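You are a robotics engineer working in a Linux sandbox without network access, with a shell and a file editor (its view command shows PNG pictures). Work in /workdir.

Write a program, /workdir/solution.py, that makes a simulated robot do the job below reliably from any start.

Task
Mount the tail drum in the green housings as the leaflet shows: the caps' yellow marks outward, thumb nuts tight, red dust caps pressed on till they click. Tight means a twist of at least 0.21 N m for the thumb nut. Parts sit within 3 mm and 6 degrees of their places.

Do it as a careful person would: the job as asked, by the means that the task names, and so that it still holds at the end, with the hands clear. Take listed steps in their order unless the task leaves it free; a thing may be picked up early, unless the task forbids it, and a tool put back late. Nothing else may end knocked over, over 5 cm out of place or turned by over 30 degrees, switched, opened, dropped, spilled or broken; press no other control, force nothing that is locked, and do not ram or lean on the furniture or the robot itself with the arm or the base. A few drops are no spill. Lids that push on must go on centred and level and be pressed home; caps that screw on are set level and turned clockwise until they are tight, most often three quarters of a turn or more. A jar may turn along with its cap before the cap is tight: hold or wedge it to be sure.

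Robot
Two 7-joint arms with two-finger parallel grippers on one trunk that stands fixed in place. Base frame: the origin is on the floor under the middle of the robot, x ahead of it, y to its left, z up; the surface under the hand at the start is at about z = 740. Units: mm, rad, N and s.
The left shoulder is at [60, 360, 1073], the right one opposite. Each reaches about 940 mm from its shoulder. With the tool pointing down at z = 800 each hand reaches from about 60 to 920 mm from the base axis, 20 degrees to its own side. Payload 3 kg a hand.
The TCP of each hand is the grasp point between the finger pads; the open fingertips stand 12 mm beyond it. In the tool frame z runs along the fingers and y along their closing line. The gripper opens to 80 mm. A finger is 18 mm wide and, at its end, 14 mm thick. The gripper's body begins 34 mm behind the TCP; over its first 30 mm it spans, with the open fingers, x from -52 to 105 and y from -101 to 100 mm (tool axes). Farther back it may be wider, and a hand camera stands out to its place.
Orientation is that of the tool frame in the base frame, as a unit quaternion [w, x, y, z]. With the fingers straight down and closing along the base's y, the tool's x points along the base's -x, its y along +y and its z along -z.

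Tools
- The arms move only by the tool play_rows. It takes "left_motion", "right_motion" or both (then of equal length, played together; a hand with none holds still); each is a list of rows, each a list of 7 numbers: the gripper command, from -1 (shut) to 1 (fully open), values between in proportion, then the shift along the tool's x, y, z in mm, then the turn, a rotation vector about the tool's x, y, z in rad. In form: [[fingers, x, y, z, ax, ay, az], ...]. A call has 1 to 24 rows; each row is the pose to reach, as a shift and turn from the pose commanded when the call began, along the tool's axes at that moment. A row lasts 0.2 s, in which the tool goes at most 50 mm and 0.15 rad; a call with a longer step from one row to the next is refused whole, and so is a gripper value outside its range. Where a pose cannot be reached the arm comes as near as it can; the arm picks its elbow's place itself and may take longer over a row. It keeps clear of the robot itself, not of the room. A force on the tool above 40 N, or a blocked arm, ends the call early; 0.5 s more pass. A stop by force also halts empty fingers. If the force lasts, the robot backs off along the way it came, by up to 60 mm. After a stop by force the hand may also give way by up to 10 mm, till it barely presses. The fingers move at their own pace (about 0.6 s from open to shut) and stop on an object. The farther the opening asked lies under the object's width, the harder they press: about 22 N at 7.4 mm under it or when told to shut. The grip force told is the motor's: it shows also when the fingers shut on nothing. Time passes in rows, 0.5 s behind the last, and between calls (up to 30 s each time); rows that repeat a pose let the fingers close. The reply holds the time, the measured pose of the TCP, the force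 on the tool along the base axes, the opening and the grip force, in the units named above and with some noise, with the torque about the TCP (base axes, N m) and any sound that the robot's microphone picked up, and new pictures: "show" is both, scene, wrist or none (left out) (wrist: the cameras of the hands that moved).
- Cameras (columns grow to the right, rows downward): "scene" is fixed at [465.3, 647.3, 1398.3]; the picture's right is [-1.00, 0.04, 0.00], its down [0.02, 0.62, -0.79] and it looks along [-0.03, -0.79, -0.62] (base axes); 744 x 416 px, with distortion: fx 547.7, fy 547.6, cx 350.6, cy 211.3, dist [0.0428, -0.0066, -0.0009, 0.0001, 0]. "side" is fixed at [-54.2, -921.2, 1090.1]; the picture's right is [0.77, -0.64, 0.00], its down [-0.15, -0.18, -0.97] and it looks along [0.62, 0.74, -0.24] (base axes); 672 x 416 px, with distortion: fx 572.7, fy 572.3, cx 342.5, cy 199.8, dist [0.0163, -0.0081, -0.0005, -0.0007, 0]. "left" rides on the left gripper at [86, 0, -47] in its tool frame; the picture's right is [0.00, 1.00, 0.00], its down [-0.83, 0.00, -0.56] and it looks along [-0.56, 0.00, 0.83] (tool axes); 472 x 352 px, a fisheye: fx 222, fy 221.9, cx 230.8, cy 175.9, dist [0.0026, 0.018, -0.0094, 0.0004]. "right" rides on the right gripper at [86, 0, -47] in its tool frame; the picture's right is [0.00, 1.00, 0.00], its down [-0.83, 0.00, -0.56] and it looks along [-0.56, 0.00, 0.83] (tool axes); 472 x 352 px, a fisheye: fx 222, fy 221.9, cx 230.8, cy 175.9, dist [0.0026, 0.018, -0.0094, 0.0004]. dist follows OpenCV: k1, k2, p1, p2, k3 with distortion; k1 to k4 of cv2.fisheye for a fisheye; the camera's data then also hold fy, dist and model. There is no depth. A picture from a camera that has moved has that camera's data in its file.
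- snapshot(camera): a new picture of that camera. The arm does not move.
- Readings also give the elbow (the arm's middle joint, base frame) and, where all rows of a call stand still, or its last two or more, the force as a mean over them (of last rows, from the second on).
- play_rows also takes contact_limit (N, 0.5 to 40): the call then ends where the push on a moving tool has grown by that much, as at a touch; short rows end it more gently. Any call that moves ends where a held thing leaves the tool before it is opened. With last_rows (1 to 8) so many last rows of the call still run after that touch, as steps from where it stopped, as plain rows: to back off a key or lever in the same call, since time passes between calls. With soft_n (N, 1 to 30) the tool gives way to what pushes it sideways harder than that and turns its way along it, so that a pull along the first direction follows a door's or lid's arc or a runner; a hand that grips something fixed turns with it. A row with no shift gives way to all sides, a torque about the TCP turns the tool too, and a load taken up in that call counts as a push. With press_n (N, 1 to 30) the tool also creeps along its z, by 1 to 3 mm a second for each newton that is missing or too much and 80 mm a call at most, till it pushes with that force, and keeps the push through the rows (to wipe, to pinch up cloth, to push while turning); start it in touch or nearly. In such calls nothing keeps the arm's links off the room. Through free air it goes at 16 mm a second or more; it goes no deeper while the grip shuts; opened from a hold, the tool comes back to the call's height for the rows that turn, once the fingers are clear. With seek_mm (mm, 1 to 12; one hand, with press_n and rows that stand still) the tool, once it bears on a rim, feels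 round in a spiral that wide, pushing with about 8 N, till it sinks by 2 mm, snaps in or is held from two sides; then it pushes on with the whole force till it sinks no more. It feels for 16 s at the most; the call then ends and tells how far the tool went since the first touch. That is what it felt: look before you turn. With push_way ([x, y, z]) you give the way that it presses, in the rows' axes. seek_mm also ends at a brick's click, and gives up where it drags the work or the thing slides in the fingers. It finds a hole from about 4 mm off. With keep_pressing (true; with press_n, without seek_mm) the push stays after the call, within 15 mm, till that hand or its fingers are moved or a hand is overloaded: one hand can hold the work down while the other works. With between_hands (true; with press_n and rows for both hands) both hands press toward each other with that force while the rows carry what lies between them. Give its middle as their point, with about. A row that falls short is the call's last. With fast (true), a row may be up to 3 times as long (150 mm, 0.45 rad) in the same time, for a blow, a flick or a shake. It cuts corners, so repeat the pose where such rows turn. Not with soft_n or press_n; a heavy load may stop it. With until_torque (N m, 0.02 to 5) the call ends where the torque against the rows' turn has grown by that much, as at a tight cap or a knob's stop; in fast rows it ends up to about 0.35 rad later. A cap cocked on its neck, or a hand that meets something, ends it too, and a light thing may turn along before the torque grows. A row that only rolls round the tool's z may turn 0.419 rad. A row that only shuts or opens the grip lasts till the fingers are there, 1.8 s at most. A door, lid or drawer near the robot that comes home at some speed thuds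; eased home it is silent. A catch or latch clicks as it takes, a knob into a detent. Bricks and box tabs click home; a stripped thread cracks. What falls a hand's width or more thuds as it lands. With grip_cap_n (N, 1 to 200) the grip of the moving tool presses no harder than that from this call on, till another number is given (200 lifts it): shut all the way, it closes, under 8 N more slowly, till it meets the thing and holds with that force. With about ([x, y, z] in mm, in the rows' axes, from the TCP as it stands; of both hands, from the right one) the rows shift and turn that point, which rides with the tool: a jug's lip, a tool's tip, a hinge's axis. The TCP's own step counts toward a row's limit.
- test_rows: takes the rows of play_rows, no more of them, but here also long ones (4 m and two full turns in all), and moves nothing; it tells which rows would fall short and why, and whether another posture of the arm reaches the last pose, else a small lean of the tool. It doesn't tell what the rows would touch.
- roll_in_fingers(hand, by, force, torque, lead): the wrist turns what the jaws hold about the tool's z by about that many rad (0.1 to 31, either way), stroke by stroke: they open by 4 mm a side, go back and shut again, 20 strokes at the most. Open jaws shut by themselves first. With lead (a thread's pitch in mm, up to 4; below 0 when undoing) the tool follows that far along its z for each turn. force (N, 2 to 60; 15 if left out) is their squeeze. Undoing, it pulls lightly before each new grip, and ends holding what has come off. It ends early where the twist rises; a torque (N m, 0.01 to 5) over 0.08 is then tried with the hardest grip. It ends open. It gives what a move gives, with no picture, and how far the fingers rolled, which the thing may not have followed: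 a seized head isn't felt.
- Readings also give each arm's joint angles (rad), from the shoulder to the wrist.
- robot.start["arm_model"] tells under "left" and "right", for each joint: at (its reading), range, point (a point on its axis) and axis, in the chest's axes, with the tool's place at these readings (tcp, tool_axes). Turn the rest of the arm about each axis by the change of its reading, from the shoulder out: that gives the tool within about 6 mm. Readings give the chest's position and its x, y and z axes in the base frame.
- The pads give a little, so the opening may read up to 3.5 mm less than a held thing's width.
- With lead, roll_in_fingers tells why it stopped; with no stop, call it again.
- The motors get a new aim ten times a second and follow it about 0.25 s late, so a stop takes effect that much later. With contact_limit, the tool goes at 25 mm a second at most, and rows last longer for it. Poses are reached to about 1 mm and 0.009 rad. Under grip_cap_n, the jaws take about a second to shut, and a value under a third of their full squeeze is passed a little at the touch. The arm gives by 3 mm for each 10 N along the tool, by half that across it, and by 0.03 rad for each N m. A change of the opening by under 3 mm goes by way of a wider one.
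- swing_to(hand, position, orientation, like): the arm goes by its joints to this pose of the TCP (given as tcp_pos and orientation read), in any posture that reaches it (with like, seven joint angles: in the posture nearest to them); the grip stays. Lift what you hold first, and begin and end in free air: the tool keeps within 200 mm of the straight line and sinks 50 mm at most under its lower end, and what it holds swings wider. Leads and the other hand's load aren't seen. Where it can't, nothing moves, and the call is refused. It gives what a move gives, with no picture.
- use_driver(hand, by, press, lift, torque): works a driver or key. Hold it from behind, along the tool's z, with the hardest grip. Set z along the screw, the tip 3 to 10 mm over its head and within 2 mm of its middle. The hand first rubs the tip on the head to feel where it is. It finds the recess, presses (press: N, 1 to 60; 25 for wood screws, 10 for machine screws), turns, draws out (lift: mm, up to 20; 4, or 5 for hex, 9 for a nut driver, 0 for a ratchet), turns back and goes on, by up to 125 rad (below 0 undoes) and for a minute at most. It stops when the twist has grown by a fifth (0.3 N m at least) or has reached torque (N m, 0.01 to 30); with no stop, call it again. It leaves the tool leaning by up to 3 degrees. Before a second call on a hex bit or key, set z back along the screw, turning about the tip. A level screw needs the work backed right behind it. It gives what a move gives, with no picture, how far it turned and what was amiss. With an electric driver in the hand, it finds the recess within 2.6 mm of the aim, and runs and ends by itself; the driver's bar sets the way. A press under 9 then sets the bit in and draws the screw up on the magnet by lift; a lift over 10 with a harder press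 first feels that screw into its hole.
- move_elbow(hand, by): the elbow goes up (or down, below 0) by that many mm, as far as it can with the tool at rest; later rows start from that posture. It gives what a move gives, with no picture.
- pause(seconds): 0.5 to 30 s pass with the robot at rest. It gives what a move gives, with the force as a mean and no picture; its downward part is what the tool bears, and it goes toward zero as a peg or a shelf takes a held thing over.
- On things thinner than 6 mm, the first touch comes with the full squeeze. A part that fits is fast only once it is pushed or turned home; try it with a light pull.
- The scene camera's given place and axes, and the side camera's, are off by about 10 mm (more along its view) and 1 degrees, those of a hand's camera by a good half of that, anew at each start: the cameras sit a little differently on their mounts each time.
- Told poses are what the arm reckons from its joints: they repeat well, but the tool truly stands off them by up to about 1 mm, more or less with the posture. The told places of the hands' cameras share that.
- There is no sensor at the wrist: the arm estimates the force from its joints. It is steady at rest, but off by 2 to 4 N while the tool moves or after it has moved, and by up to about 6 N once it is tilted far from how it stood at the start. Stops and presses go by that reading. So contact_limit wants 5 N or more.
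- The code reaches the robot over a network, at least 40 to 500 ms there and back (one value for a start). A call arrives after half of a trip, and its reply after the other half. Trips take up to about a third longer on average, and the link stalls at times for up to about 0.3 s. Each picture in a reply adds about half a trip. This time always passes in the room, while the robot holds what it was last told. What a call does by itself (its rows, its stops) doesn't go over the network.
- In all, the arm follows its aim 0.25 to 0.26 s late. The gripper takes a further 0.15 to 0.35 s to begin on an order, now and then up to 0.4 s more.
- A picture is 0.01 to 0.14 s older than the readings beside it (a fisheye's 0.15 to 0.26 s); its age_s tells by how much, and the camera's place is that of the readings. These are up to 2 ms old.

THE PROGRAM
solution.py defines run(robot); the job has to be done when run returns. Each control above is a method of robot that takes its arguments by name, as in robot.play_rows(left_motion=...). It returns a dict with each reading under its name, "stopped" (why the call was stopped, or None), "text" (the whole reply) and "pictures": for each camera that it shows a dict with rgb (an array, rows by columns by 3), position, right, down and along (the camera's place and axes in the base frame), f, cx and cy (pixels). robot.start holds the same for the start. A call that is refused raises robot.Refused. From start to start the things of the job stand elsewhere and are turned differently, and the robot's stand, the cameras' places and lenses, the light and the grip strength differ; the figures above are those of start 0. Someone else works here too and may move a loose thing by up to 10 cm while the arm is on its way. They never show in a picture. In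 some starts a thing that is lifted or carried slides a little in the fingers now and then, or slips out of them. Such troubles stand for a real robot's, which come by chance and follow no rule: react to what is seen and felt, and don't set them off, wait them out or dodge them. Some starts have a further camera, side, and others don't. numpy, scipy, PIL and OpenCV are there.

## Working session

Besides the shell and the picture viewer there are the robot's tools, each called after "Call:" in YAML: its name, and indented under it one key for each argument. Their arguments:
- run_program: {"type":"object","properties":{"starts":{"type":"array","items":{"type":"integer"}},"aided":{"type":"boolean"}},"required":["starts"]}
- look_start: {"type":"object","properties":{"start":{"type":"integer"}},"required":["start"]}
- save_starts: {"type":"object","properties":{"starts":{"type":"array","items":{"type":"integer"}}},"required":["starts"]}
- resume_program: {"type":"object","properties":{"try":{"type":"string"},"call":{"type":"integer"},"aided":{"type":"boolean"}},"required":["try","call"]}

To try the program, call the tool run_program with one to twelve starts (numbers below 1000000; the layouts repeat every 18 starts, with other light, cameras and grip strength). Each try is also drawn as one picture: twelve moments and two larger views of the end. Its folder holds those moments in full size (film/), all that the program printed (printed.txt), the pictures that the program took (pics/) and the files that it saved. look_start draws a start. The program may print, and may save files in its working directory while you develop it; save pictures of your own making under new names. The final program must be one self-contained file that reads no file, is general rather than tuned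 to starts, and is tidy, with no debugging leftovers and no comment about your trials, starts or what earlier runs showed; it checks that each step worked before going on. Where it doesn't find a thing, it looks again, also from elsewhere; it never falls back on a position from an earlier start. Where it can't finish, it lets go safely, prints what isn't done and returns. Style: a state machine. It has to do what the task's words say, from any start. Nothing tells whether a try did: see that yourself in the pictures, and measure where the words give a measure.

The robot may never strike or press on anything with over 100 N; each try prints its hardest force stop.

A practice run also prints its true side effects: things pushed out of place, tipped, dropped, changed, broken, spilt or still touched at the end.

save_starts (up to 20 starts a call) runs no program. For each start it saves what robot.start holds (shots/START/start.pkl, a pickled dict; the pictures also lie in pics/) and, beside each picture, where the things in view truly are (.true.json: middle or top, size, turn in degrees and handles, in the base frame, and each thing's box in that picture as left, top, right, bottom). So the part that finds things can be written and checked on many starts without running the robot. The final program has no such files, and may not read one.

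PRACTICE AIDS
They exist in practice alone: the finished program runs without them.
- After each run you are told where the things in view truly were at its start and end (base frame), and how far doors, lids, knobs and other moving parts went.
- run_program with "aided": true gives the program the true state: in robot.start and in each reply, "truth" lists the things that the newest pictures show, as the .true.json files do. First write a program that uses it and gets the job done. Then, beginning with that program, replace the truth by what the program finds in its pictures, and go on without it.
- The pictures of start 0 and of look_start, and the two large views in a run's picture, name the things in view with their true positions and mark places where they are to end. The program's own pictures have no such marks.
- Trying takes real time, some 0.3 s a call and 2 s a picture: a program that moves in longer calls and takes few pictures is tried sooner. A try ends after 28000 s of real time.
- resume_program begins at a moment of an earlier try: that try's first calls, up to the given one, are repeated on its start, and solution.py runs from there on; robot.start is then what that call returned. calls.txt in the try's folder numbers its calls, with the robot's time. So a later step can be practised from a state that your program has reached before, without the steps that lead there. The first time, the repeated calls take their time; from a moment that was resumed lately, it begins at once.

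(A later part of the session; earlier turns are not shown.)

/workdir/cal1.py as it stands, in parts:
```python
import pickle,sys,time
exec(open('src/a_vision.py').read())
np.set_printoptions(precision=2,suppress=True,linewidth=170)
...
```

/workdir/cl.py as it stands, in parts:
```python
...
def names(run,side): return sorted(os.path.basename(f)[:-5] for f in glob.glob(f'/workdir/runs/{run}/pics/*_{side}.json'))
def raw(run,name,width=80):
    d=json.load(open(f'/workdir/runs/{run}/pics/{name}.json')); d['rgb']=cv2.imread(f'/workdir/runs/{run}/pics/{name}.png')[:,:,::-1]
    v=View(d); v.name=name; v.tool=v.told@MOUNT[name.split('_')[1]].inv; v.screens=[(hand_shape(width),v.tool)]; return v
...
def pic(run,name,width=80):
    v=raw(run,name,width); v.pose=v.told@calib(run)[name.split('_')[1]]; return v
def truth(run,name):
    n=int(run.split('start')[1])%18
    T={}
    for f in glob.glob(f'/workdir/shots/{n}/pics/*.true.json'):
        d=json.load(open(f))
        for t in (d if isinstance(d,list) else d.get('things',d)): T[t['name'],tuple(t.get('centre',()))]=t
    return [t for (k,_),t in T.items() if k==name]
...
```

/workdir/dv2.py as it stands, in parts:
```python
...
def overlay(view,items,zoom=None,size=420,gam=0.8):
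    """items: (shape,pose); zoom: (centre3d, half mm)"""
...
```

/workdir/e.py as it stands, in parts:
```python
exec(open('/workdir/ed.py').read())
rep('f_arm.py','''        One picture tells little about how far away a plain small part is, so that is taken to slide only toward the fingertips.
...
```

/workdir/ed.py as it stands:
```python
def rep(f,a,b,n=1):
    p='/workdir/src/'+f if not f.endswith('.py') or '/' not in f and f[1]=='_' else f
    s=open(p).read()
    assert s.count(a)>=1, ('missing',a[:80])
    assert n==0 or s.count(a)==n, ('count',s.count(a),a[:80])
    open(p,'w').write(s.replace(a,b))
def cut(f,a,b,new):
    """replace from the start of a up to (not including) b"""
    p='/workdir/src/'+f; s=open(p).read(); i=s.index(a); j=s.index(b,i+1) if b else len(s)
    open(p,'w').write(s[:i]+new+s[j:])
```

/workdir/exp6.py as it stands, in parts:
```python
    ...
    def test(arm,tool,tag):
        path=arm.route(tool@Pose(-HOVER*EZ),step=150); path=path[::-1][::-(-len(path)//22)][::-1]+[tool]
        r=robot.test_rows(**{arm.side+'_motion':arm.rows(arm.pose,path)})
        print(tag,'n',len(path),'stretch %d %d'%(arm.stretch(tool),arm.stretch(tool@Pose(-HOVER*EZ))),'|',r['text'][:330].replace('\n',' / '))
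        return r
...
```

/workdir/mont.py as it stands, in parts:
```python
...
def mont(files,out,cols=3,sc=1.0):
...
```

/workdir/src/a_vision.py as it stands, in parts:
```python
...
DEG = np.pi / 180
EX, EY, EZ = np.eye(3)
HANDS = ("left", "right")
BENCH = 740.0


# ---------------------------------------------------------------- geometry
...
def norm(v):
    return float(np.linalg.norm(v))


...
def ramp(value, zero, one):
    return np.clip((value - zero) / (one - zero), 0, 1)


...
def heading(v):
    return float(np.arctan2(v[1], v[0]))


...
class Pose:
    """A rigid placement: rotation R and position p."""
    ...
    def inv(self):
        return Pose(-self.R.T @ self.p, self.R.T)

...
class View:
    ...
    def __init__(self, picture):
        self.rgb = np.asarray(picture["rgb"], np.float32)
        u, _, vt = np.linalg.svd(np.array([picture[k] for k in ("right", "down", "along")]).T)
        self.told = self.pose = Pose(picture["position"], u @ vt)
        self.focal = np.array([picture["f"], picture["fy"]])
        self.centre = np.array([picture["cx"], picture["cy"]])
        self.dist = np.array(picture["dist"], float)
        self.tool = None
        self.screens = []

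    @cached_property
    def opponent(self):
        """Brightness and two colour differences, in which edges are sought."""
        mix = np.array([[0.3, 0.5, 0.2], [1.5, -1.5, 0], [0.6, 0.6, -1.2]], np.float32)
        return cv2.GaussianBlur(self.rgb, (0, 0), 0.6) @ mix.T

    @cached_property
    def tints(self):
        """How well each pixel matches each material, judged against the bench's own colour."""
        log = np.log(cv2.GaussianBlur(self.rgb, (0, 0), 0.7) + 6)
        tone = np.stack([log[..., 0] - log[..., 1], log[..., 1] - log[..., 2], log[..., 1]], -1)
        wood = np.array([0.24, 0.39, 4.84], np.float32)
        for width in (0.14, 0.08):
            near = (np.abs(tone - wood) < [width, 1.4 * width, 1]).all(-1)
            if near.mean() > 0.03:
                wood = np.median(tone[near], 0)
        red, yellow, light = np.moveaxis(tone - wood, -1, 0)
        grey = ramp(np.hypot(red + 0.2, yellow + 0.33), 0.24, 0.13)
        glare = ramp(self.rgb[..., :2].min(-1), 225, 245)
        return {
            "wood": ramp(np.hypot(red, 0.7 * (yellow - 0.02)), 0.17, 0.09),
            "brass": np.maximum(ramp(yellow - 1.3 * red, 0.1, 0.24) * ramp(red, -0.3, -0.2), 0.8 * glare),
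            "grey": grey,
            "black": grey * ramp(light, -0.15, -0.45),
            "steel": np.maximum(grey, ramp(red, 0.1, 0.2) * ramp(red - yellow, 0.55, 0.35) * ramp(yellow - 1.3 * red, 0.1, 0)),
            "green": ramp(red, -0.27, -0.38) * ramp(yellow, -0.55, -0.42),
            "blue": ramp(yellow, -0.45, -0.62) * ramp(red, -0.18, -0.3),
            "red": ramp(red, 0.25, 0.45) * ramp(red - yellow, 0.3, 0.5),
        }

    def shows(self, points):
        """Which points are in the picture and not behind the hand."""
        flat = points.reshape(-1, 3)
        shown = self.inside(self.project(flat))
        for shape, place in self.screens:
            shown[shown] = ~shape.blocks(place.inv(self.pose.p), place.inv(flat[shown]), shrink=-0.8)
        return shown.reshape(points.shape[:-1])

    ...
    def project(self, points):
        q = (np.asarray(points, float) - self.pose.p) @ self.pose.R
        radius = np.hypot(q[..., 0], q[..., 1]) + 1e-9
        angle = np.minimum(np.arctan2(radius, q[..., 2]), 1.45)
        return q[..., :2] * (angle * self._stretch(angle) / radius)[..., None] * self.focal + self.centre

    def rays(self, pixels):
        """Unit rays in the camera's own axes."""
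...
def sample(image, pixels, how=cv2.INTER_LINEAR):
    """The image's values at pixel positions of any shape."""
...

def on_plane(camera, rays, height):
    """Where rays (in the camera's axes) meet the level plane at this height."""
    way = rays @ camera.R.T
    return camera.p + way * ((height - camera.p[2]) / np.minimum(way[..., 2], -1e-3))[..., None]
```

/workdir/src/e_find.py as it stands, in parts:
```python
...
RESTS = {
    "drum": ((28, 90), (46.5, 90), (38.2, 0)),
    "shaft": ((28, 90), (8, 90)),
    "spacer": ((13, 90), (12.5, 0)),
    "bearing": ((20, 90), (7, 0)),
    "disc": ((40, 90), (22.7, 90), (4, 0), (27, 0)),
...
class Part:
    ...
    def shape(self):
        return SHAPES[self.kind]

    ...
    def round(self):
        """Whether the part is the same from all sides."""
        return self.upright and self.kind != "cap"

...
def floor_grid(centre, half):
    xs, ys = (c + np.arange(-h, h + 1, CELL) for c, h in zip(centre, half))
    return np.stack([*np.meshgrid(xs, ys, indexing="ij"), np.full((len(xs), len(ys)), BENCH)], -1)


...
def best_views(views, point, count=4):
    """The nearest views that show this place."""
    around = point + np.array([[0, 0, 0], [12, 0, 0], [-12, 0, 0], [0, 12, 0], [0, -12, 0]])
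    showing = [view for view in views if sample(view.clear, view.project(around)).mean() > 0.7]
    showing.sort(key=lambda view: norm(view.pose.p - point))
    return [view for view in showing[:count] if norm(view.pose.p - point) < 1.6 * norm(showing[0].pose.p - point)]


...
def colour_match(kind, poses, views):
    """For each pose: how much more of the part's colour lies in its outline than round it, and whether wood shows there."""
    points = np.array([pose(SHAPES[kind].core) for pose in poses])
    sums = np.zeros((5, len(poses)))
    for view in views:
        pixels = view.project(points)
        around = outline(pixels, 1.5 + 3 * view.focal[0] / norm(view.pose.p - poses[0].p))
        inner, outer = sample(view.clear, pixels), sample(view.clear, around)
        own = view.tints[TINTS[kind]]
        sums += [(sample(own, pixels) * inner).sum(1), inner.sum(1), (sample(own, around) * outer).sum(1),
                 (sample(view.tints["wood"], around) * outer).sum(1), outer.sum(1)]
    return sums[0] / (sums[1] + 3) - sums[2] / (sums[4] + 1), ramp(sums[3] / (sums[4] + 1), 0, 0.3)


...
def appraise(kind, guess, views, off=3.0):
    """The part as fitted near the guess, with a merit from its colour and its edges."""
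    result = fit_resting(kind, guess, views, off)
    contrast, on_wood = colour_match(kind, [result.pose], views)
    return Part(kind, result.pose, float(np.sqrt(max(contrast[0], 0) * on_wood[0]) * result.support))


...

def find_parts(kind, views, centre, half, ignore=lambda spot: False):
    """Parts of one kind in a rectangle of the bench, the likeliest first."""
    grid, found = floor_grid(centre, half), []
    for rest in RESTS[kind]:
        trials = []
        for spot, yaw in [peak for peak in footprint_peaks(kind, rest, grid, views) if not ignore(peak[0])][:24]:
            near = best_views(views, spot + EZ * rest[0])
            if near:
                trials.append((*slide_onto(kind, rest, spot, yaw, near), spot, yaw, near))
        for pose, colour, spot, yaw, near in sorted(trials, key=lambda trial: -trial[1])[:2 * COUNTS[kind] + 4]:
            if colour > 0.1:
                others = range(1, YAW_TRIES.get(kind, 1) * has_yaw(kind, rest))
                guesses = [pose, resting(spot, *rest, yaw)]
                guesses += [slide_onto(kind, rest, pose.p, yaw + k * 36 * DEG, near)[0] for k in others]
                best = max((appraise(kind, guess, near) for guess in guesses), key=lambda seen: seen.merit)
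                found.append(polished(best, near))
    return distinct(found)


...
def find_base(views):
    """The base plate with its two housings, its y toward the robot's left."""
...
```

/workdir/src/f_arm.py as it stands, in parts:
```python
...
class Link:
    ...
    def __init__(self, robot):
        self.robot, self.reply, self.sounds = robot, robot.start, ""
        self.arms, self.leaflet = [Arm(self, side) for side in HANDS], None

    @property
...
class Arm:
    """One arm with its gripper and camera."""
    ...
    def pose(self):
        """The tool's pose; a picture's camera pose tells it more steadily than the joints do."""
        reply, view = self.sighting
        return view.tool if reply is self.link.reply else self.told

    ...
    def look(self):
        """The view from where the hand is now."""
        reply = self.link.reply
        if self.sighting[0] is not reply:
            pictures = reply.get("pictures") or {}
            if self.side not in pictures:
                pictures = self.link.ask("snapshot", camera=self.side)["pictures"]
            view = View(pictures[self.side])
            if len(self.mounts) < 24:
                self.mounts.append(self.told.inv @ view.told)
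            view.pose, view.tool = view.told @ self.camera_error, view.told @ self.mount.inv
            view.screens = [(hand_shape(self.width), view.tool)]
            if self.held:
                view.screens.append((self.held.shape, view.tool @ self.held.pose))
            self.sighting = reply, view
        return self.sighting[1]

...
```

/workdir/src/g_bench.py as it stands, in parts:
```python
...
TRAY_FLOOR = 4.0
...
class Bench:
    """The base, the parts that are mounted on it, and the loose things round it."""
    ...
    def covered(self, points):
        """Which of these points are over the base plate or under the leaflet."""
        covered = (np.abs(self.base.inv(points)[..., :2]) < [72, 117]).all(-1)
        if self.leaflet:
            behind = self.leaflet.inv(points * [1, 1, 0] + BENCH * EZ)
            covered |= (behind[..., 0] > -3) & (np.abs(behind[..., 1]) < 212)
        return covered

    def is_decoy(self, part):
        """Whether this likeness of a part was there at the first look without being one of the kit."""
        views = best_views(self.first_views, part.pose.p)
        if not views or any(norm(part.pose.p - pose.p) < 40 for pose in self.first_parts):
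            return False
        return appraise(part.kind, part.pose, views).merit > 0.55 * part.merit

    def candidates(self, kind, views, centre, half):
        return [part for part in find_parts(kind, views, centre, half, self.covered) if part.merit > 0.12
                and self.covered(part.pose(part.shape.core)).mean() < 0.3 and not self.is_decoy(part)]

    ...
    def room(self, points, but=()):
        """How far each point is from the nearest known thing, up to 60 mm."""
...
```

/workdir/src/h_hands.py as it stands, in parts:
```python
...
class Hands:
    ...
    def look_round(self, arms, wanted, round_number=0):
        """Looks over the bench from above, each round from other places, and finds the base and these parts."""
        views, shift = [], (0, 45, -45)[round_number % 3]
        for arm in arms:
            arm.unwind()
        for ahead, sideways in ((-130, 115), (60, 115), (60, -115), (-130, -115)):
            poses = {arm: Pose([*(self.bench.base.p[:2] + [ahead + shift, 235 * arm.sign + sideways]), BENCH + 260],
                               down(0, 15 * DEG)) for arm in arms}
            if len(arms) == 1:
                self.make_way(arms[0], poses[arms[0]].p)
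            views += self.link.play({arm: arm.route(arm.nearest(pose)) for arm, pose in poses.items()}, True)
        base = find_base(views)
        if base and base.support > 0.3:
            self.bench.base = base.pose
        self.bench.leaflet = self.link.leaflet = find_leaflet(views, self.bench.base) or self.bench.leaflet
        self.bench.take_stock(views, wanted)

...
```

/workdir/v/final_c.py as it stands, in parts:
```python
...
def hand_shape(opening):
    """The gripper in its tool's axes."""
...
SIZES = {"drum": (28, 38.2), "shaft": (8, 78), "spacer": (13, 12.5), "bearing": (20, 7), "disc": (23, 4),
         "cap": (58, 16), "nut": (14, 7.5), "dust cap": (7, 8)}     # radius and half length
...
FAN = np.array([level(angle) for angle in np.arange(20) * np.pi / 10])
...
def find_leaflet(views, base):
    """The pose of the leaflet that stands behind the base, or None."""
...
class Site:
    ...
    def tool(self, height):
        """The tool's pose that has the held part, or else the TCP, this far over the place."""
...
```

View /workdir/runs/068_start118/film.png

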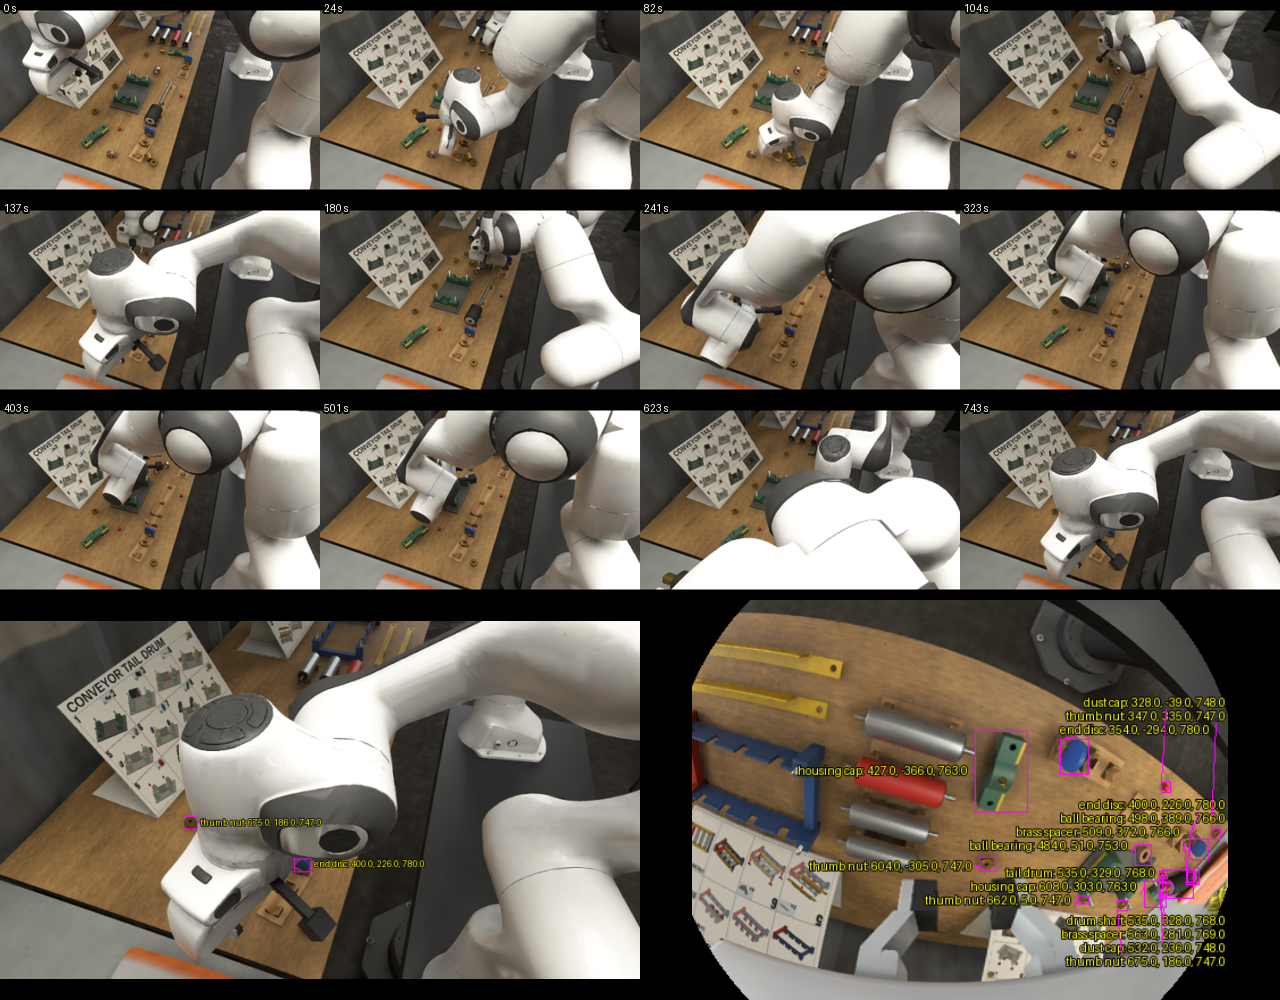

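```bash
cd /workdir && cat src/g_bench.py
```

```text
# ---------------------------------------------------------------- what lies on the bench, and how to take it

TRAY_FLOOR = 4.0
CLUTTER_HEIGHT = 60.0       # what is assumed of things on the bench that belong to other jobs
IN_SIGHT = 85.0             # the least way along the drum from its middle to the camera that watches the shaft's tip
RINGS = ("spacer", "bearing")
# How far over a part's origin the TCP may be, the best first: across a lying part, by its faces, round an upright one.
ACROSS = {"drum": (2, 6), "shaft": (2, 6), "spacer": (1, 7), "bearing": (0, 5.5), "nut": (2,), "dust cap": (2,)}
BY_FACES = {"spacer": (4, 13), "bearing": (8, 19), "disc": (26,), "nut": (8, 13), "dust cap": (6,)}
UPRIGHT = {"drum": (20, 30), "spacer": (10,), "bearing": (0,), "disc": (0,), "cap": (28, 32), "nut": (8.5, 12),
           "dust cap": (6, 11)}
LEAN_BACK, LEAN_OVER = -22 * DEG, 40 * DEG      # how far a hand at the bench can lean toward its camera and away from it
# The cardboard trays look like the bench. Each runs from under its part toward the robot's left.
TRAYS = {
    "shaft": Shape().box([-26, -95, 0], [26, 210, TRAY_FLOOR]).box([-24, -66, 0], [24, -50, 30])
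    .box([-24, 50, 0], [24, 66, 30]).box([-26, 125, 0], [26, 195, 30]),
    "disc": Shape().box([-28, -12, 0], [28, 122, TRAY_FLOOR]).box([-20, -9, 0], [20, 9, 32])
    .box([-20, 36, 0], [20, 58, 30]).box([-15, 90, 0], [15, 112, 24]),
}


@lru_cache
def hand_points(opening):
    """Points on the fingers and on the underside of the hand."""
    cloud = np.vstack([hand_shape(opening).cloud, CAMERA_BODY.cloud])
    return cloud[cloud[:, 2] > -34.5][::2]


class Way(NamedTuple):
    """A way to hold a part: the tool's yaws and leans (pitch, roll, cost), the width, the TCP's heights over a point."""
    yaws: Sequence
    leans: Sequence
    width: float
    heights: Sequence
    point: Sequence = (0, 0, 0)


@dataclass
class Grasp:
    """The tool's pose for taking a part in one of its ways, and how awkward that is."""
    arm: Arm
    part: Part
    tool: Pose
    way: Way
    cost: float
    to_mount: bool

    @property
    def opening(self):
        return min(80.0, self.way.width + 2 * PLAY)


def ways_to_hold(part, to_mount):
    """The ways to take a part. One that has fallen is taken leaning, so that it can be set up by leaning the other way."""
    kind, (radius, half) = part.kind, SIZES[part.kind]
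    along, opposite, all_round = heading(part.pose.axis), np.array([0, np.pi]), np.arange(0, 360, 15) * DEG
    pitches = [(pitch * DEG, 0, 2 * abs(pitch) * DEG) for pitch in (0, -22, -12, 12, 22)]
    rolls = [(0, roll * DEG, 2 * abs(roll) * DEG) for roll in (-20, -10, 10, 20)]
    leans = pitches[:1] if to_mount else pitches
    if part.fallen and to_mount:
        return
    if part.round:
        yield Way(all_round, [(LEAN_BACK / 2, 0, 0), (0, 0, 1)] if part.fallen else leans, 2 * radius, UPRIGHT[kind])
    elif part.fallen:
        for yaw, pitch, end in ((along + np.pi, LEAN_BACK, 1), (along, LEAN_OVER, -1)):
            if kind == "cap":
                yield Way([yaw], [(pitch, 0, abs(pitch))], NIPPLE_WIDTH, (6,), (NIPPLE_TOP + 5.5) * EZ)
                yield Way(along + np.pi / 2 + opposite, [(0, 0, 5)], FLANGE, (6,), (34 * end, 0, FLANGE / 2))
            else:
                yield Way([yaw], [(pitch, 0, abs(pitch)), (0, 0, 4)], 2 * radius, ACROSS[kind])
                yield Way([yaw + np.pi / 2], [(0, 0, 5)], 2 * half, BY_FACES[kind])
    elif kind == "cap":
        yield Way(heading(part.pose.R[:, 0]) + opposite, leans, 2 * half, UPRIGHT[kind])
    else:
        if kind in ACROSS:
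            yield Way(along + opposite, leans + rolls, 2 * radius, ACROSS[kind])
        if kind == "disc" or (kind in BY_FACES and not to_mount):
            yield Way(along + np.pi / 2 + opposite, pitches, 2 * half, BY_FACES[kind])


def holds(part, to_mount):
    """Tool poses for a part, each with its way and a small cost; only some hold it as it has to be mounted."""
    floor = min(part.pose(part.shape.cloud)[:, 2].min(), BENCH + TRAY_FLOOR)
    for way in ways_to_hold(part, to_mount):
        for yaw, height, (pitch, roll, cost) in itertools.product(way.yaws, way.heights, way.leans):
            R = down(yaw, pitch, roll)
            tool = Pose(part.pose(way.point) - height * (R if part.kind == "disc" else down(yaw, 0, roll))[:, 2], R)
            dip = max(floor, BENCH) + 2.5 - tool(hand_points(way.width + 2 * PLAY))[:, 2].min()
            if dip <= 0 or not roll:
                lifted = max(dip - 8, 0) * (not part.fallen)
                yield tool.shifted(max(dip, 0) * EZ), way, cost + 0.15 * (height - way.heights[0]) + lifted


class Bench:
    """The base, the parts that are mounted on it, and the loose things round it."""

    def __init__(self, base):
        self.base = base
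        self.mounted = set()        # the seats that are filled
        self.loose, self.trays, self.views, self.leaflet, self.clutter = [], [], [], None, None
        self.first_views, self.first_parts = [], []
        self.failed = []            # arms and tool poses with which a part could not be taken

    def level_base(self):
        self.base = Pose([*self.base.p[:2], BENCH + AXIS_HEIGHT], turn(heading(self.base.R[:, 0]) * EZ))

    def lying(self, kind):
        return [part for part in self.loose if part.kind == kind]

    def on_seats(self, but=None):
        return [(SHAPES[seat.kind], self.base @ seat.pose) for seat in self.mounted if seat != but]

    def covered(self, points):
        """Which of these points are over the base plate or under the leaflet."""
        covered = (np.abs(self.base.inv(points)[..., :2]) < [72, 117]).all(-1)
        if self.leaflet:
            behind = self.leaflet.inv(points * [1, 1, 0] + BENCH * EZ)
            covered |= (behind[..., 0] > -3) & (np.abs(behind[..., 1]) < 212)
        return covered

    def is_decoy(self, part):
        """Whether this likeness of a part was there at the first look without being one of the kit."""
        views = best_views(self.first_views, part.pose.p)
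        if not views or any(norm(part.pose.p - pose.p) < 40 for pose in self.first_parts):
            return False
        return appraise(part.kind, part.pose, views).merit > 0.55 * part.merit

    def candidates(self, kind, views, centre, half):
        return [part for part in find_parts(kind, views, centre, half, self.covered) if part.merit > 0.12
                and self.covered(part.pose(part.shape.core)).mean() < 0.3 and not self.is_decoy(part)]

    def take_stock(self, views, wanted):
        """Finds loose parts anew; wanted tells the kinds, and how many of each there should be.

        An earlier sighting counts half, for a part that these views happen to miss.
        """
        self.views = (list(views) + self.views)[:8]
        others = [part for part in self.loose if part.kind not in wanted]
        earlier = [Part(part.kind, part.pose, min(part.merit, 0.6) / 2) for part in self.loose if part.kind in wanted]
        found = distinct(others + earlier + [part for kind in wanted if wanted[kind] > 0 for part in
                                             self.candidates(kind, views, self.base.p[:2] - [20, 0], (335, 500))])
        found = [part for kind in wanted for part in [part for part in found if part.kind == kind][:wanted[kind]]]
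        for part in found:
            self.note_tray(part)
        found = [self.settled(part, views) for part in found]
        for part in found:
            part.in_doubt = part.fallen or bool(self.loose) and all(norm(part.pose.p - old.pose.p) > 4 for old in self.loose)
        if not self.first_views and len(found) == sum(COUNTS.values()):
            self.first_views, self.first_parts = self.views, [part.pose for part in found]
        self.loose = others + found
        self.note_clutter()

    def settled(self, part, views):
        """The part as it fits best on the bench or, if it is close to one, on a tray's floor."""
        foot, near = part.pose.p * [1, 1, 0] + BENCH * EZ, best_views(views, part.pose.p)
        if not near or part.kind in ("drum", *TRAYS) or all(tray.gap(place.inv(foot)) > 15 for tray, place in self.trays):
            return part
        ray = near[0].pose.p - part.pose.p
        raised = appraise(part.kind, part.pose.shifted(TRAY_FLOOR * ray / ray[2]), near)
        return raised if raised.merit > part.merit else part

    def remember(self, views):
        """Keeps the latest close views beside those of the survey."""
        self.views = self.views[:8] + (self.views[8:] + views)[-6:]

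    def find_again(self, part, views):
        """The part as found within a hand's breadth of where it was, or None."""
        self.remember(views)
        others = [other for other in self.loose if other is not part]
        found = [self.settled(seen, views) for seen in self.candidates(part.kind, views, part.pose.p[:2], (150, 150))
                 if all(norm(seen.pose.p - other.pose.p) > 10 for other in others)]
        best = max(found + [appraise(part.kind, part.pose, views)], key=lambda seen: seen.merit)
        return best if best.merit > 0.2 else None

    def note_tray(self, part):
        if part.kind in TRAYS and part.pose.p[2] > BENCH + 25 and not part.upright:
            leftward = heading(part.pose.axis * np.sign(part.pose.axis[1]))
            place = Pose([*part.pose.p[:2], BENCH], turn((leftward - np.pi / 2) * EZ))
            self.trays = [tray for tray in self.trays if norm(tray[1].p - place.p) > 30] + [(TRAYS[part.kind], place)]

    def note_clutter(self):
        """Maps what else stands on the bench: the places amid the wood behind which no picture shows any."""
        grid = floor_grid(self.base.p[:2], (330, 690))[::2, ::2] + 45 * EZ
        free = np.max([sample(view.bare_wood, view.project(grid)) for view in self.views], 0) > 0.5
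        patches = ndimage.label(free)[0]
        top = ndimage.binary_closing(patches == np.bincount(patches[free], minlength=1).argmax(), np.ones((15, 15)))
        spots = grid[ndimage.binary_opening(top & ~free)]
        if self.leaflet:
            spots = spots[LEAFLET.gap(self.leaflet.inv(spots)) > 90]
        self.clutter = None
        self.clutter = cKDTree(spots[self.room(spots) > 42, :2])

    def room(self, points, but=()):
        """How far each point is from the nearest known thing, up to 60 mm."""
        gaps = np.full(len(points), 60.0)
        if self.clutter is not None:
            beside = self.clutter.query(points[:, :2], distance_upper_bound=70)[0] - 8
            gaps = np.minimum(gaps, np.maximum(beside, points[:, 2] - BENCH - CLUTTER_HEIGHT))
        loose = [(part.shape, part.pose) for part in self.loose if part not in but]
        fixed = [(BASE, self.base)] + [(LEAFLET, self.leaflet)] * bool(self.leaflet)
        for shape, pose in fixed + self.on_seats() + self.trays + loose:
            local = pose.inv(points)
            near = ((local > shape.bounds[0] - 60) & (local < shape.bounds[1] + 60)).all(1)
            gaps[near] = np.minimum(gaps[near], shape.gap(local[near]))
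        return gaps

    def misses(self, arm, tool):
        """A cost for the failed tries that had this hand about where this tool pose has it."""
        return sum(2.5 * (other.near(tool, 20, 8) + other.near(tool, 20, 35)) for who, other in self.failed if who is arm)

    def hemmed_in(self, grasp):
        """Whether the hand has no room at a part that has fallen, or that has been missed twice."""
        hand = hand_points(grasp.opening)
        room = min(self.room(grasp.tool(hand - back * EZ), [grasp.part]).min() for back in (0, HOVER / 2, HOVER))
        missed = sum(norm(tool.p - grasp.part.pose.p) < 55 for _, tool in self.failed)
        return room < 3 if missed >= 2 else grasp.part.fallen and room < -3

    def way_out(self, part):
        """The level direction in which there is the most bare bench beside a part."""
        def bare(way):
            spots = part.pose.p * [1, 1, 0] + BENCH * EZ + np.outer([20, 40, 60], way)
            return self.room(spots + 8 * EZ, [part]).sum() + 40 * plan_view(self.views, spots, ["wood"]).sum()
        return max(FAN, key=bare)

    def awkwardness(self, arm, tool, opening, but=()):
        """Zero for a tool pose with room and reach to spare, above 5 where the hand would touch something."""
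        strain = arm.strain(tool)
        return strain if np.isinf(strain) else strain + max(0, 6 - self.room(tool(hand_points(opening)), but).min())

    def grasps(self, parts, arms, to_mount=True, gone=()):
        """All the ways for these arms to take one of these parts, the best first, as if some things were gone."""
        grasps = [Grasp(arm, part, *hold, to_mount) for part in parts for arm in arms for hold in holds(part, to_mount)]
        for grasp in grasps:
            if grasp.part.kind == "drum" and to_mount:
                grasp.tool @= Pose(max(0, IN_SIGHT - (grasp.arm.mount @ grasp.arm.camera_error).p[0]) * EX)
            grasp.cost += (self.awkwardness(grasp.arm, grasp.tool, grasp.opening, [grasp.part, *gone])
                           + self.misses(grasp.arm, grasp.tool) + 0.7 * arms.index(grasp.arm))
        return sorted((grasp for grasp in grasps if np.isfinite(grasp.cost)), key=lambda grasp: grasp.cost)

    def free_spots(self, radius, arms):
        """Places of bare bench for a thing of this radius that all these arms reach, the best for the last arm first."""
        spots = floor_grid(self.base.p[:2] - [50, 0], (210, 400))[::4, ::4].reshape(-1, 3)
        spots = spots[[all(250 < arm.stretch(Pose(spot + 20 * EZ, DOWN)) < 680 and arm.sign * spot[1] > -260 for arm in arms)
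                       for spot in spots]]
        ring = np.array([level(angle) * (radius + out) for angle in np.arange(12) * 30 * DEG for out in (-10, 10, 25)])
        wood = plan_view(self.views, spots[:, None] + ring, ["wood"])[0].mean(1)
        score = (np.minimum(self.room(spots + 2 * EZ) - radius, 30) + 0.4 * self.room(spots + 70 * EZ)
                 + 60 * wood - 0.05 * np.abs(spots[:, 1] - self.base.p[1] - 240 * arms[-1].sign))
        return spots[np.argsort(-score)]
```

```bash
cd /workdir && python - <<'EOF'
exec(open('/workdir/ed.py').read())
rep('src/a_vision.py','''BENCH = 740.0
''','''BENCH = 740.0
PLATE_TOP, PLATE_HALF = 6.0, (70.0, 115.0)      # the base plate's height over the bench, and half its sides
''')
rep('src/a_vision.py','''        self.tool = None
        self.screens = []
''','''        self.tool, self.base = None, None
        self.screens = []
''')
rep('src/a_vision.py','''        glare = ramp(self.rgb[..., :2].min(-1), 225, 245)
        return {
            "wood": ramp(np.hypot(red, 0.7 * (yellow - 0.02)), 0.17, 0.09),
''','''        glare = ramp(self.rgb[..., :2].min(-1), 225, 245)
        orange = ramp(red, 0.1, 0.2) * ramp(red - yellow, 0.55, 0.35) * ramp(yellow - 1.3 * red, 0.1, 0)
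        wooden, plate = ramp(np.hypot(red, 0.7 * (yellow - 0.02)), 0.17, 0.09), self.map_of(self.meets_plate)
        return {
            "wood": wooden,
            "ground": np.maximum(wooden, plate),
''')
rep('src/a_vision.py','''            "steel": np.maximum(grey, ramp(red, 0.1, 0.2) * ramp(red - yellow, 0.55, 0.35) * ramp(yellow - 1.3 * red, 0.1, 0)),
''','''            "steel": np.maximum(grey * (1 - plate), orange),
''')
rep('src/a_vision.py','''    @cached_property
    def clear(self):
        """A map that is 1 where the picture shows the room and not the hand."""
        rows, columns = self.rgb.shape[:2]
        pixels = np.stack(np.meshgrid(np.arange(0.5, columns, 2), np.arange(0.5, rows, 2)), -1)
        return cv2.resize(self.shows(self.pose(self.rays(pixels) * 200)).astype(np.float32), (columns, rows))
''','''    def map_of(self, test):
        """A map that is 1 where the pixel's ray passes the test."""
        rows, columns = self.rgb.shape[:2]
        pixels = np.stack(np.meshgrid(np.arange(0.5, columns, 2), np.arange(0.5, rows, 2)), -1)
        return cv2.resize(test(self.rays(pixels)).astype(np.float32), (columns, rows))

    def meets_plate(self, rays):
        return over_plate(self.base, on_plane(self.pose, rays, BENCH + PLATE_TOP))

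    @cached_property
    def clear(self):
        """A map that is 1 where the picture shows the room and not the hand."""
        return self.map_of(lambda rays: self.shows(self.pose(rays * 200)))
''')
rep('src/a_vision.py','''def on_plane(camera, rays, height):''','''def over_plate(base, points, margin=0.0):
    """Which points are over the plate of a base in this pose; none are while the base is unknown."""
    if base is None:
        return np.zeros(points.shape[:-1], bool)
    return (np.abs(base.inv(points)[..., :2]) < np.add(PLATE_HALF, margin)).all(-1)


def on_plane(camera, rays, height):''')
rep('src/e_find.py','''(sample(view.tints["wood"], around) * outer)''','''(sample(view.tints["ground"], around) * outer)''')
rep('src/e_find.py','''"""For each pose: how much more of the part's colour lies in its outline than round it, and whether wood shows there."""''',
 '''"""For each pose: how much more of the part's colour lies in its outline than round it, and whether ground is round it."""''')
rep('src/e_find.py','''def find_parts(kind, views, centre, half, ignore=lambda spot: False):
    """Parts of one kind in a rectangle of the bench, the likeliest first."""
    grid, found = floor_grid(centre, half), []
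    for rest in RESTS[kind]:
''','''def find_parts(kind, views, centre, half, ignore, floor=0.0):
    """Parts of one kind in a rectangle of the bench, or of a floor this far over it, the likeliest first."""
    grid, found = floor_grid(centre, half), []
    for rest in [(floor + height, tilt) for height, tilt in RESTS[kind]]:
''')
rep('src/f_arm.py','''        self.arms, self.leaflet = [Arm(self, side) for side in HANDS], None
''','''        self.arms, self.base, self.leaflet = [Arm(self, side) for side in HANDS], None, None
''')
rep('src/f_arm.py','''            view.screens = [(hand_shape(self.width), view.tool)]
            if self.held:''','''            view.base, view.screens = self.link.base, [(hand_shape(self.width), view.tool)]
            if self.held:''')
rep('src/h_hands.py','''        views, shift = [], (0, 45, -45)[round_number % 3]
''','''        views, shift = [], (0, 45, -45)[round_number % 3]
        self.link.base = self.bench.base
''')
rep('src/g_bench.py','''        covered = (np.abs(self.base.inv(points)[..., :2]) < [72, 117]).all(-1)
''','''        covered = over_plate(self.base, points, 2)
''')
rep('src/g_bench.py','''    def candidates(self, kind, views, centre, half):
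        return [part for part in find_parts(kind, views, centre, half, self.covered) if part.merit > 0.12
                and self.covered(part.pose(part.shape.core)).mean() < 0.3 and not self.is_decoy(part)]
''','''    def candidates(self, kind, views, centre, half, count=1):
        """Likely parts in a rectangle of the bench, and on the base plate as well if too few are plain to see there."""
        found = [part for part in find_parts(kind, views, centre, half, self.covered) if part.merit > 0.12
                 and self.covered(part.pose(part.shape.core)).mean() < 0.3 and not self.is_decoy(part)]
        if sum(part.merit > 0.35 for part in found) < count and max(SIZES[kind]) < 25:
            fallen = find_parts(kind, views, self.base.p[:2], (135, 135), lambda spot: not over_plate(self.base, spot), PLATE_TOP)
            found += [part for part in fallen if part.merit > 0.12 and self.room(part.pose(part.shape.core), self.loose).min() > -2]
        return found
''')
rep('src/g_bench.py','''self.candidates(kind, views, self.base.p[:2] - [20, 0], (335, 500))])''','''self.candidates(kind, views, self.base.p[:2] - [20, 0], (335, 500), wanted[kind])])''')
rep('src/g_bench.py','''    floor = min(part.pose(part.shape.cloud)[:, 2].min(), BENCH + TRAY_FLOOR)
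''','''    floor = min(part.pose(part.shape.cloud)[:, 2].min(), BENCH + PLATE_TOP)
''')
EOF
grep -n "on_wood" src/*.py | cut -c1-60; sed -i 's/on_wood/on_ground/g' src/e_find.py
cat > t17.py <<'EOF'
exec(open('/workdir/cl.py').read().split("if __name__")[0])
r='068_start118'
first=[pic(r,n) for s in HANDS for n in [m for m in names(r,s)[9:24] if abs(raw(r,m).tool.p[2]-BENCH-260)<4][:4]]
base=find_base(first); print('base',base.pose.p,heading(base.pose.R[:,0])/DEG)
B=Bench(base.pose); ims=[]
for grp in ((237,238,239,240),(254,255,256,257),(282,283,284,285)):
    V=[pic(r,'%d_right'%n,50) for n in grp]
    for v in V: v.base=B.base
    t=time.time(); F=B.candidates('bearing',V,B.base.p[:2]-[20,0],(335,500))
    print('%.1fs'%(time.time()-t),[(p.pose.p.round().tolist(),round(p.tilt),round(p.merit,2)) for p in F])
    near=best_views(V,np.array([484,51,753.])); a=appraise('bearing',Pose([484,51,753]),near); print('  at truth',a.pose.p,a.merit,colour_match('bearing',[a.pose],near),[v.name for v in near])
    ims.append(overlay(near[0],[],(np.array([484,51,753.]),110),400))
    ims.append(cv2.cvtColor(cv2.resize((255*near[0].tints['steel']).astype(np.uint8),(536,400)),cv2.COLOR_GRAY2BGR))
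mont(ims,'v/a.png',2)
EOF
python t17.py
```

```text
src/e_find.py:138:        contrast, on_wood = colour_match(k
src/e_find.py:141:    return poses[best], contrast[best] * o
src/e_find.py:163:    contrast, on_wood = colour_match(kind,
src/e_find.py:164:    return Part(kind, result.pose, float(n
base [558.63  20.83 784.21] 0.18677465831147674
3.5s [([877.0, -221.0, 760.0], 90, 0.3), ([289.0, 265.0, 760.0], 90, 0.23), ([754.0, 177.0, 760.0], 90, 0.22), ([485.0, 454.0, 747.0], 0, 0.22), ([724.0, -202.0, 760.0], 90, 0.22), ([401.0, -458.0, 760.0], 90, 0.19), ([731.0, -119.0, 760.0], 90, 0.19), ([284.0, -192.0, 760.0], 90, 0.16), ([734.0, -75.0, 760.0], 90, 0.15)]
  at truth [482.4   51.73 752.99] 0.3131619587366266 (array([0.33]), array([1.])) ['237_right', '238_right', '240_right']
3.3s [([749.0, -223.0, 760.0], 90, 0.33), ([285.0, 338.0, 760.0], 90, 0.28), ([726.0, -210.0, 760.0], 90, 0.25), ([751.0, 176.0, 760.0], 90, 0.21), ([406.0, -456.0, 760.0], 90, 0.2), ([860.0, -228.0, 760.0], 90, 0.18), ([809.0, -226.0, 760.0], 90, 0.18), ([397.0, 445.0, 747.0], 0, 0.17), ([752.0, -12.0, 747.0], 0, 0.15), ([746.0, -118.0, 747.0], 0, 0.14), ([734.0, -78.0, 760.0], 90, 0.14), ([738.0, -151.0, 747.0], 0, 0.14), ([769.0, 188.0, 747.0], 0, 0.14)]
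  at truth [483.1   51.09 752.99] 0.2636047486125719 (array([0.27]), array([1.])) ['255_right', '254_right', '256_right', '257_right']
3.3s [([288.0, 294.0, 760.0], 90, 0.25), ([753.0, 179.0, 760.0], 90, 0.2), ([723.0, -202.0, 760.0], 90, 0.2), ([469.0, 444.0, 747.0], 0, 0.19), ([289.0, -204.0, 760.0], 90, 0.17), ([403.0, -450.0, 760.0], 90, 0.17), ([735.0, -117.0, 760.0], 90, 0.17), ([288.0, 55.0, 760.0], 90, 0.16)]
  at truth [482.87  50.96 752.98] 0.2449378082240732 (array([0.22]), array([1.])) ['283_right', '282_right', '284_right', '285_right']
```

View /workdir/v/a.png

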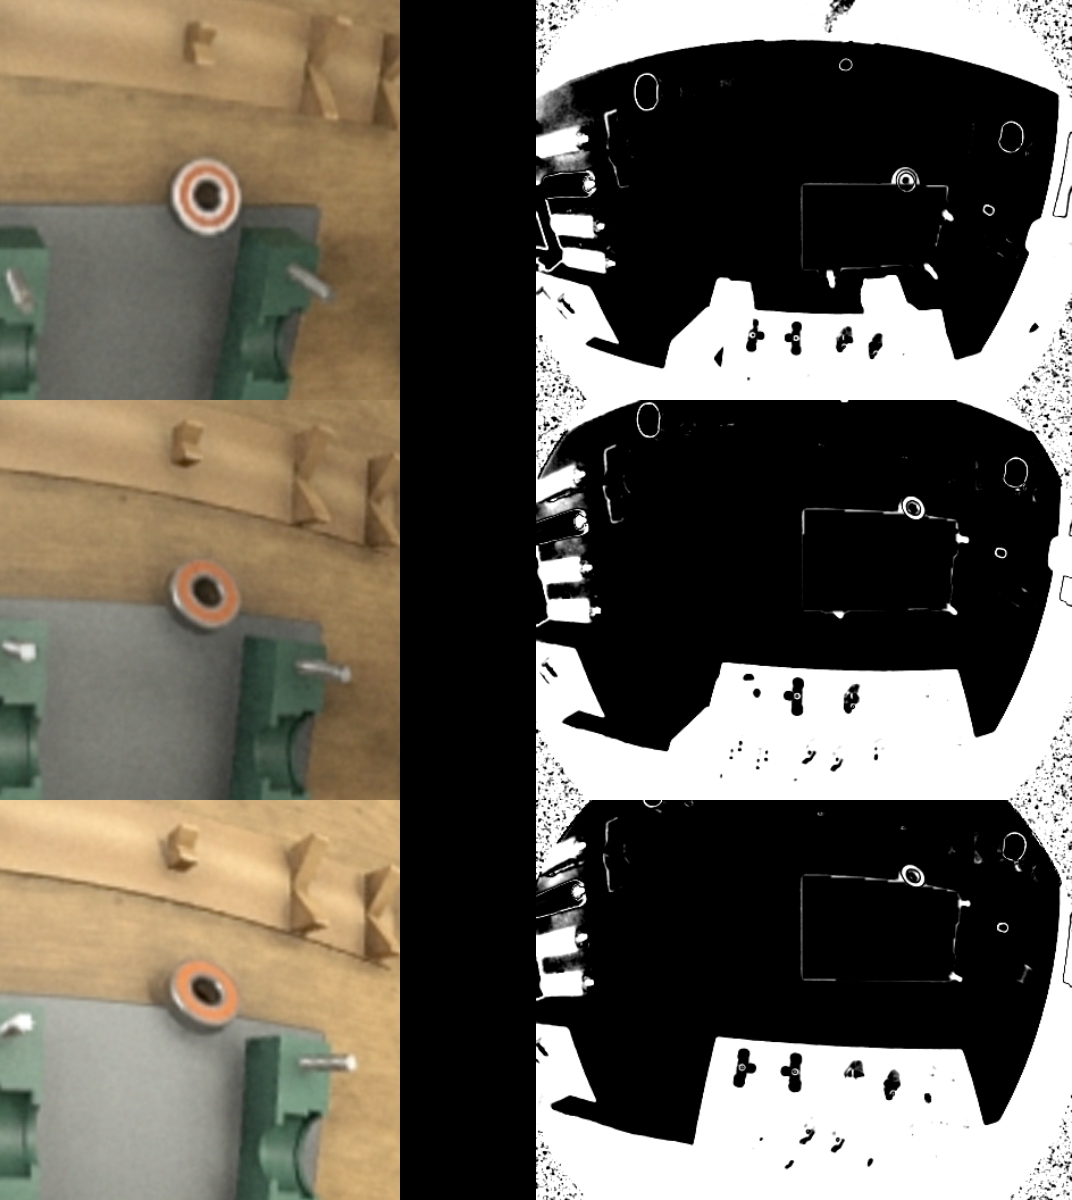

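```bash
cd /workdir && python - <<'EOF'
exec(open('/workdir/ed.py').read())
rep('src/g_bench.py','''        if sum(part.merit > 0.35 for part in found) < count and max(SIZES[kind]) < 25:
            fallen = find_parts(kind, views, self.base.p[:2], (135, 135), lambda spot: not over_plate(self.base, spot), PLATE_TOP)
''','''        size = max(SIZES[kind])
        if sum(part.merit > 0.35 for part in found) < count and size < 25:
            fallen = find_parts(kind, views, self.base.p[:2], (160, 160),
                                lambda spot: not over_plate(self.base, spot, size), PLATE_TOP)
''')
rep('src/a_vision.py','''            "steel": np.maximum(grey * (1 - plate), orange),
''','''            "steel": np.maximum(grey * (1 - plate), orange),
            "orange": orange,
''')
EOF
cat > t18.py <<'EOF'
exec(open('/workdir/cl.py').read().split("if __name__")[0])
def orange(part,views):
    near=best_views(views,part.pose.p); pts=part.pose(np.vstack([14*FAN+7*EZ,14*FAN-7*EZ]))
    return max([float((sample(v.tints['orange'],v.project(pts))*sample(v.clear,v.project(pts))).mean()) for v in near]+[0])
runs=sorted(os.path.basename(d) for d in glob.glob('/workdir/runs/06[04]_start*'))+['068_start118']
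for r in runs[int(sys.argv[1])::2]:
    V=[pic(r,n) for s in HANDS for n in [m for m in names(r,s)[9:24] if abs(raw(r,m).tool.p[2]-BENCH-260)<4][:4]]
    B=Bench(find_base(V).pose); B.leaflet=find_leaflet(V,B.base)
    T=[np.array(t['centre']) for t in truth(r,'ball bearing')]
    sets=[V]
    if r.endswith('118'): sets+=[[pic(r,'%d_right'%n,50) for n in g] for g in ((237,238,239,240),(254,255,256,257),(282,283,284,285))]; T.append(np.array([484,51,753]))
    for V in sets:
        for v in V: v.base=B.base; v.__dict__.pop('tints',None)
        F=B.candidates('bearing',V,B.base.p[:2]-[20,0],(335,500),9)
        ok=lambda p:min(norm(p.pose.p-t) for t in T)<8
        print(r[4:],'true',' '.join('%.2f/%.2f'%(p.merit,orange(p,V)) for p in F if ok(p)),'| false',' '.join('%.2f/%.2f%s'%(p.merit,orange(p,V),'P'*bool(over_plate(B.base,p.pose.p,20))) for p in F if not ok(p)),flush=True)
EOF
export OMP_NUM_THREADS=1 OPENBLAS_NUM_THREADS=1; time (timeout 200 python t18.py 0 > v/c0.txt 2>&1 & timeout 200 python t18.py 1 > v/c1.txt 2>&1; wait); cat v/c0.txt v/c1.txt | cut -c1-200
```

```text
start88 true 0.50/0.00 0.46/0.60 | false 0.37/0.00 0.32/0.03 0.29/0.00 0.19/0.00 0.13/0.01
start90 true 0.55/0.61 0.46/0.46 | false 0.27/0.01 0.25/0.00 0.17/0.00 0.13/0.15
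start92 true 0.46/0.57 0.40/0.57 | false 0.30/0.00 0.25/0.01 0.16/0.00 0.15/0.17 0.15/0.00 0.13/0.00
start94 true 0.46/0.46 0.36/0.26 | false 0.32/0.00 0.24/0.02 0.15/0.00 0.15/0.00 0.12/0.00 0.12/0.10
start96 true 0.52/0.61 0.41/0.64 | false 0.25/0.01 0.23/0.01 0.23/0.00 0.21/0.00 0.14/0.28
start98 true 0.50/0.00 0.49/0.08 | false 0.26/0.00 0.25/0.05 0.21/0.00 0.16/0.00 0.15/0.14 0.13/0.00
start100 true 0.55/0.60 0.38/0.42 | false 0.30/0.03 0.25/0.04 0.22/0.00 0.14/0.20 0.13/0.04
start102 true 0.46/0.60 0.44/0.51 | false 0.37/0.05 0.36/0.00 0.33/0.03 0.17/0.00 0.16/0.00 0.14/0.00 0.14/0.16 0.12/0.01
start104 true 0.49/0.60 0.46/0.40 | false 0.20/0.01 0.20/0.00 0.18/0.00 0.18/0.00 0.18/0.00 0.13/0.00
start106 true 0.48/0.00 0.44/0.60 | false 0.51/0.00 0.41/0.00 0.40/0.00 0.24/0.00 0.18/0.00 0.14/0.23
start108 true 0.48/0.61 0.47/0.39 | false 0.29/0.00 0.25/0.05 0.14/0.21
start110 true 0.45/0.55 0.41/0.59 | false 0.31/0.04 0.29/0.02 0.28/0.00 0.15/0.00 0.14/0.13 0.12/0.03
start118 true 0.51/0.59 0.41/0.50 | false 0.34/0.01 0.34/0.00 0.29/0.00 0.19/0.00 0.19/0.00 0.14/0.00
start118 true 0.31/0.44 | false 0.29/0.00 0.23/0.00 0.22/0.00 0.19/0.00 0.16/0.00 0.14/0.00 0.13/0.00
start118 true 0.29/0.59 | false 0.28/0.00 0.28/0.00 0.24/0.00 0.20/0.05 0.19/0.00 0.17/0.00 0.13/0.01 0.17/0.00P
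start118 true 0.27/0.50 | false 0.25/0.00 0.19/0.00 0.19/0.00 0.17/0.00 0.17/0.00 0.17/0.05 0.17/0.00 0.16/0.00
start89 true 0.53/0.58 0.47/0.00 | false 0.24/0.01 0.23/0.01 0.19/0.00 0.17/0.00 0.13/0.00 0.12/0.13
start91 true 0.56/0.00 0.41/0.50 | false 0.21/0.00 0.19/0.00 0.19/0.00 0.13/0.00
start93 true 0.49/0.55 0.31/0.68 | false 0.45/0.00 0.37/0.01 0.34/0.04 0.21/0.00 0.18/0.00 0.15/0.01 0.13/0.14
start95 true 0.44/0.58 0.43/0.34 | false 0.49/0.00 0.43/0.00 0.39/0.00 0.15/0.00 0.14/0.15 0.14/0.00
start97 true 0.49/0.48 0.48/0.32 | false 0.35/0.00 0.35/0.00 0.14/0.15
start99 true 0.55/0.00 0.44/0.59 | false 0.26/0.01 0.23/0.00 0.21/0.01 0.15/0.00
start101 true 0.51/0.55 0.50/0.37 | false 0.35/0.01 0.34/0.01 0.34/0.00 0.19/0.00 0.12/0.10 0.12/0.00
start103 true 0.51/0.61 0.50/0.47 | false 0.25/0.03 0.22/0.01 0.15/0.00 0.13/0.13
start105 true 0.45/0.59 0.39/0.53 | false 0.34/0.06 0.29/0.01 0.28/0.00 0.17/0.00 0.14/0.24 0.13/0.02
start107 true 0.53/0.41 0.50/0.00 | false 0.27/0.00 0.25/0.02 0.17/0.00 0.16/0.00 0.14/0.01 0.14/0.18
start109 true 0.60/0.00 0.46/0.46 | false 0.22/0.00 0.21/0.00 0.15/0.00 0.13/0.12 0.12/0.00
start111 true 0.46/0.45 0.31/0.70 | false 0.43/0.00 0.39/0.01 0.33/0.02 0.20/0.00 0.15/0.01 0.14/0.18 0.12/0.00
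real	1m39.708s
user	2m55.562s
sys	0m1.005s
```

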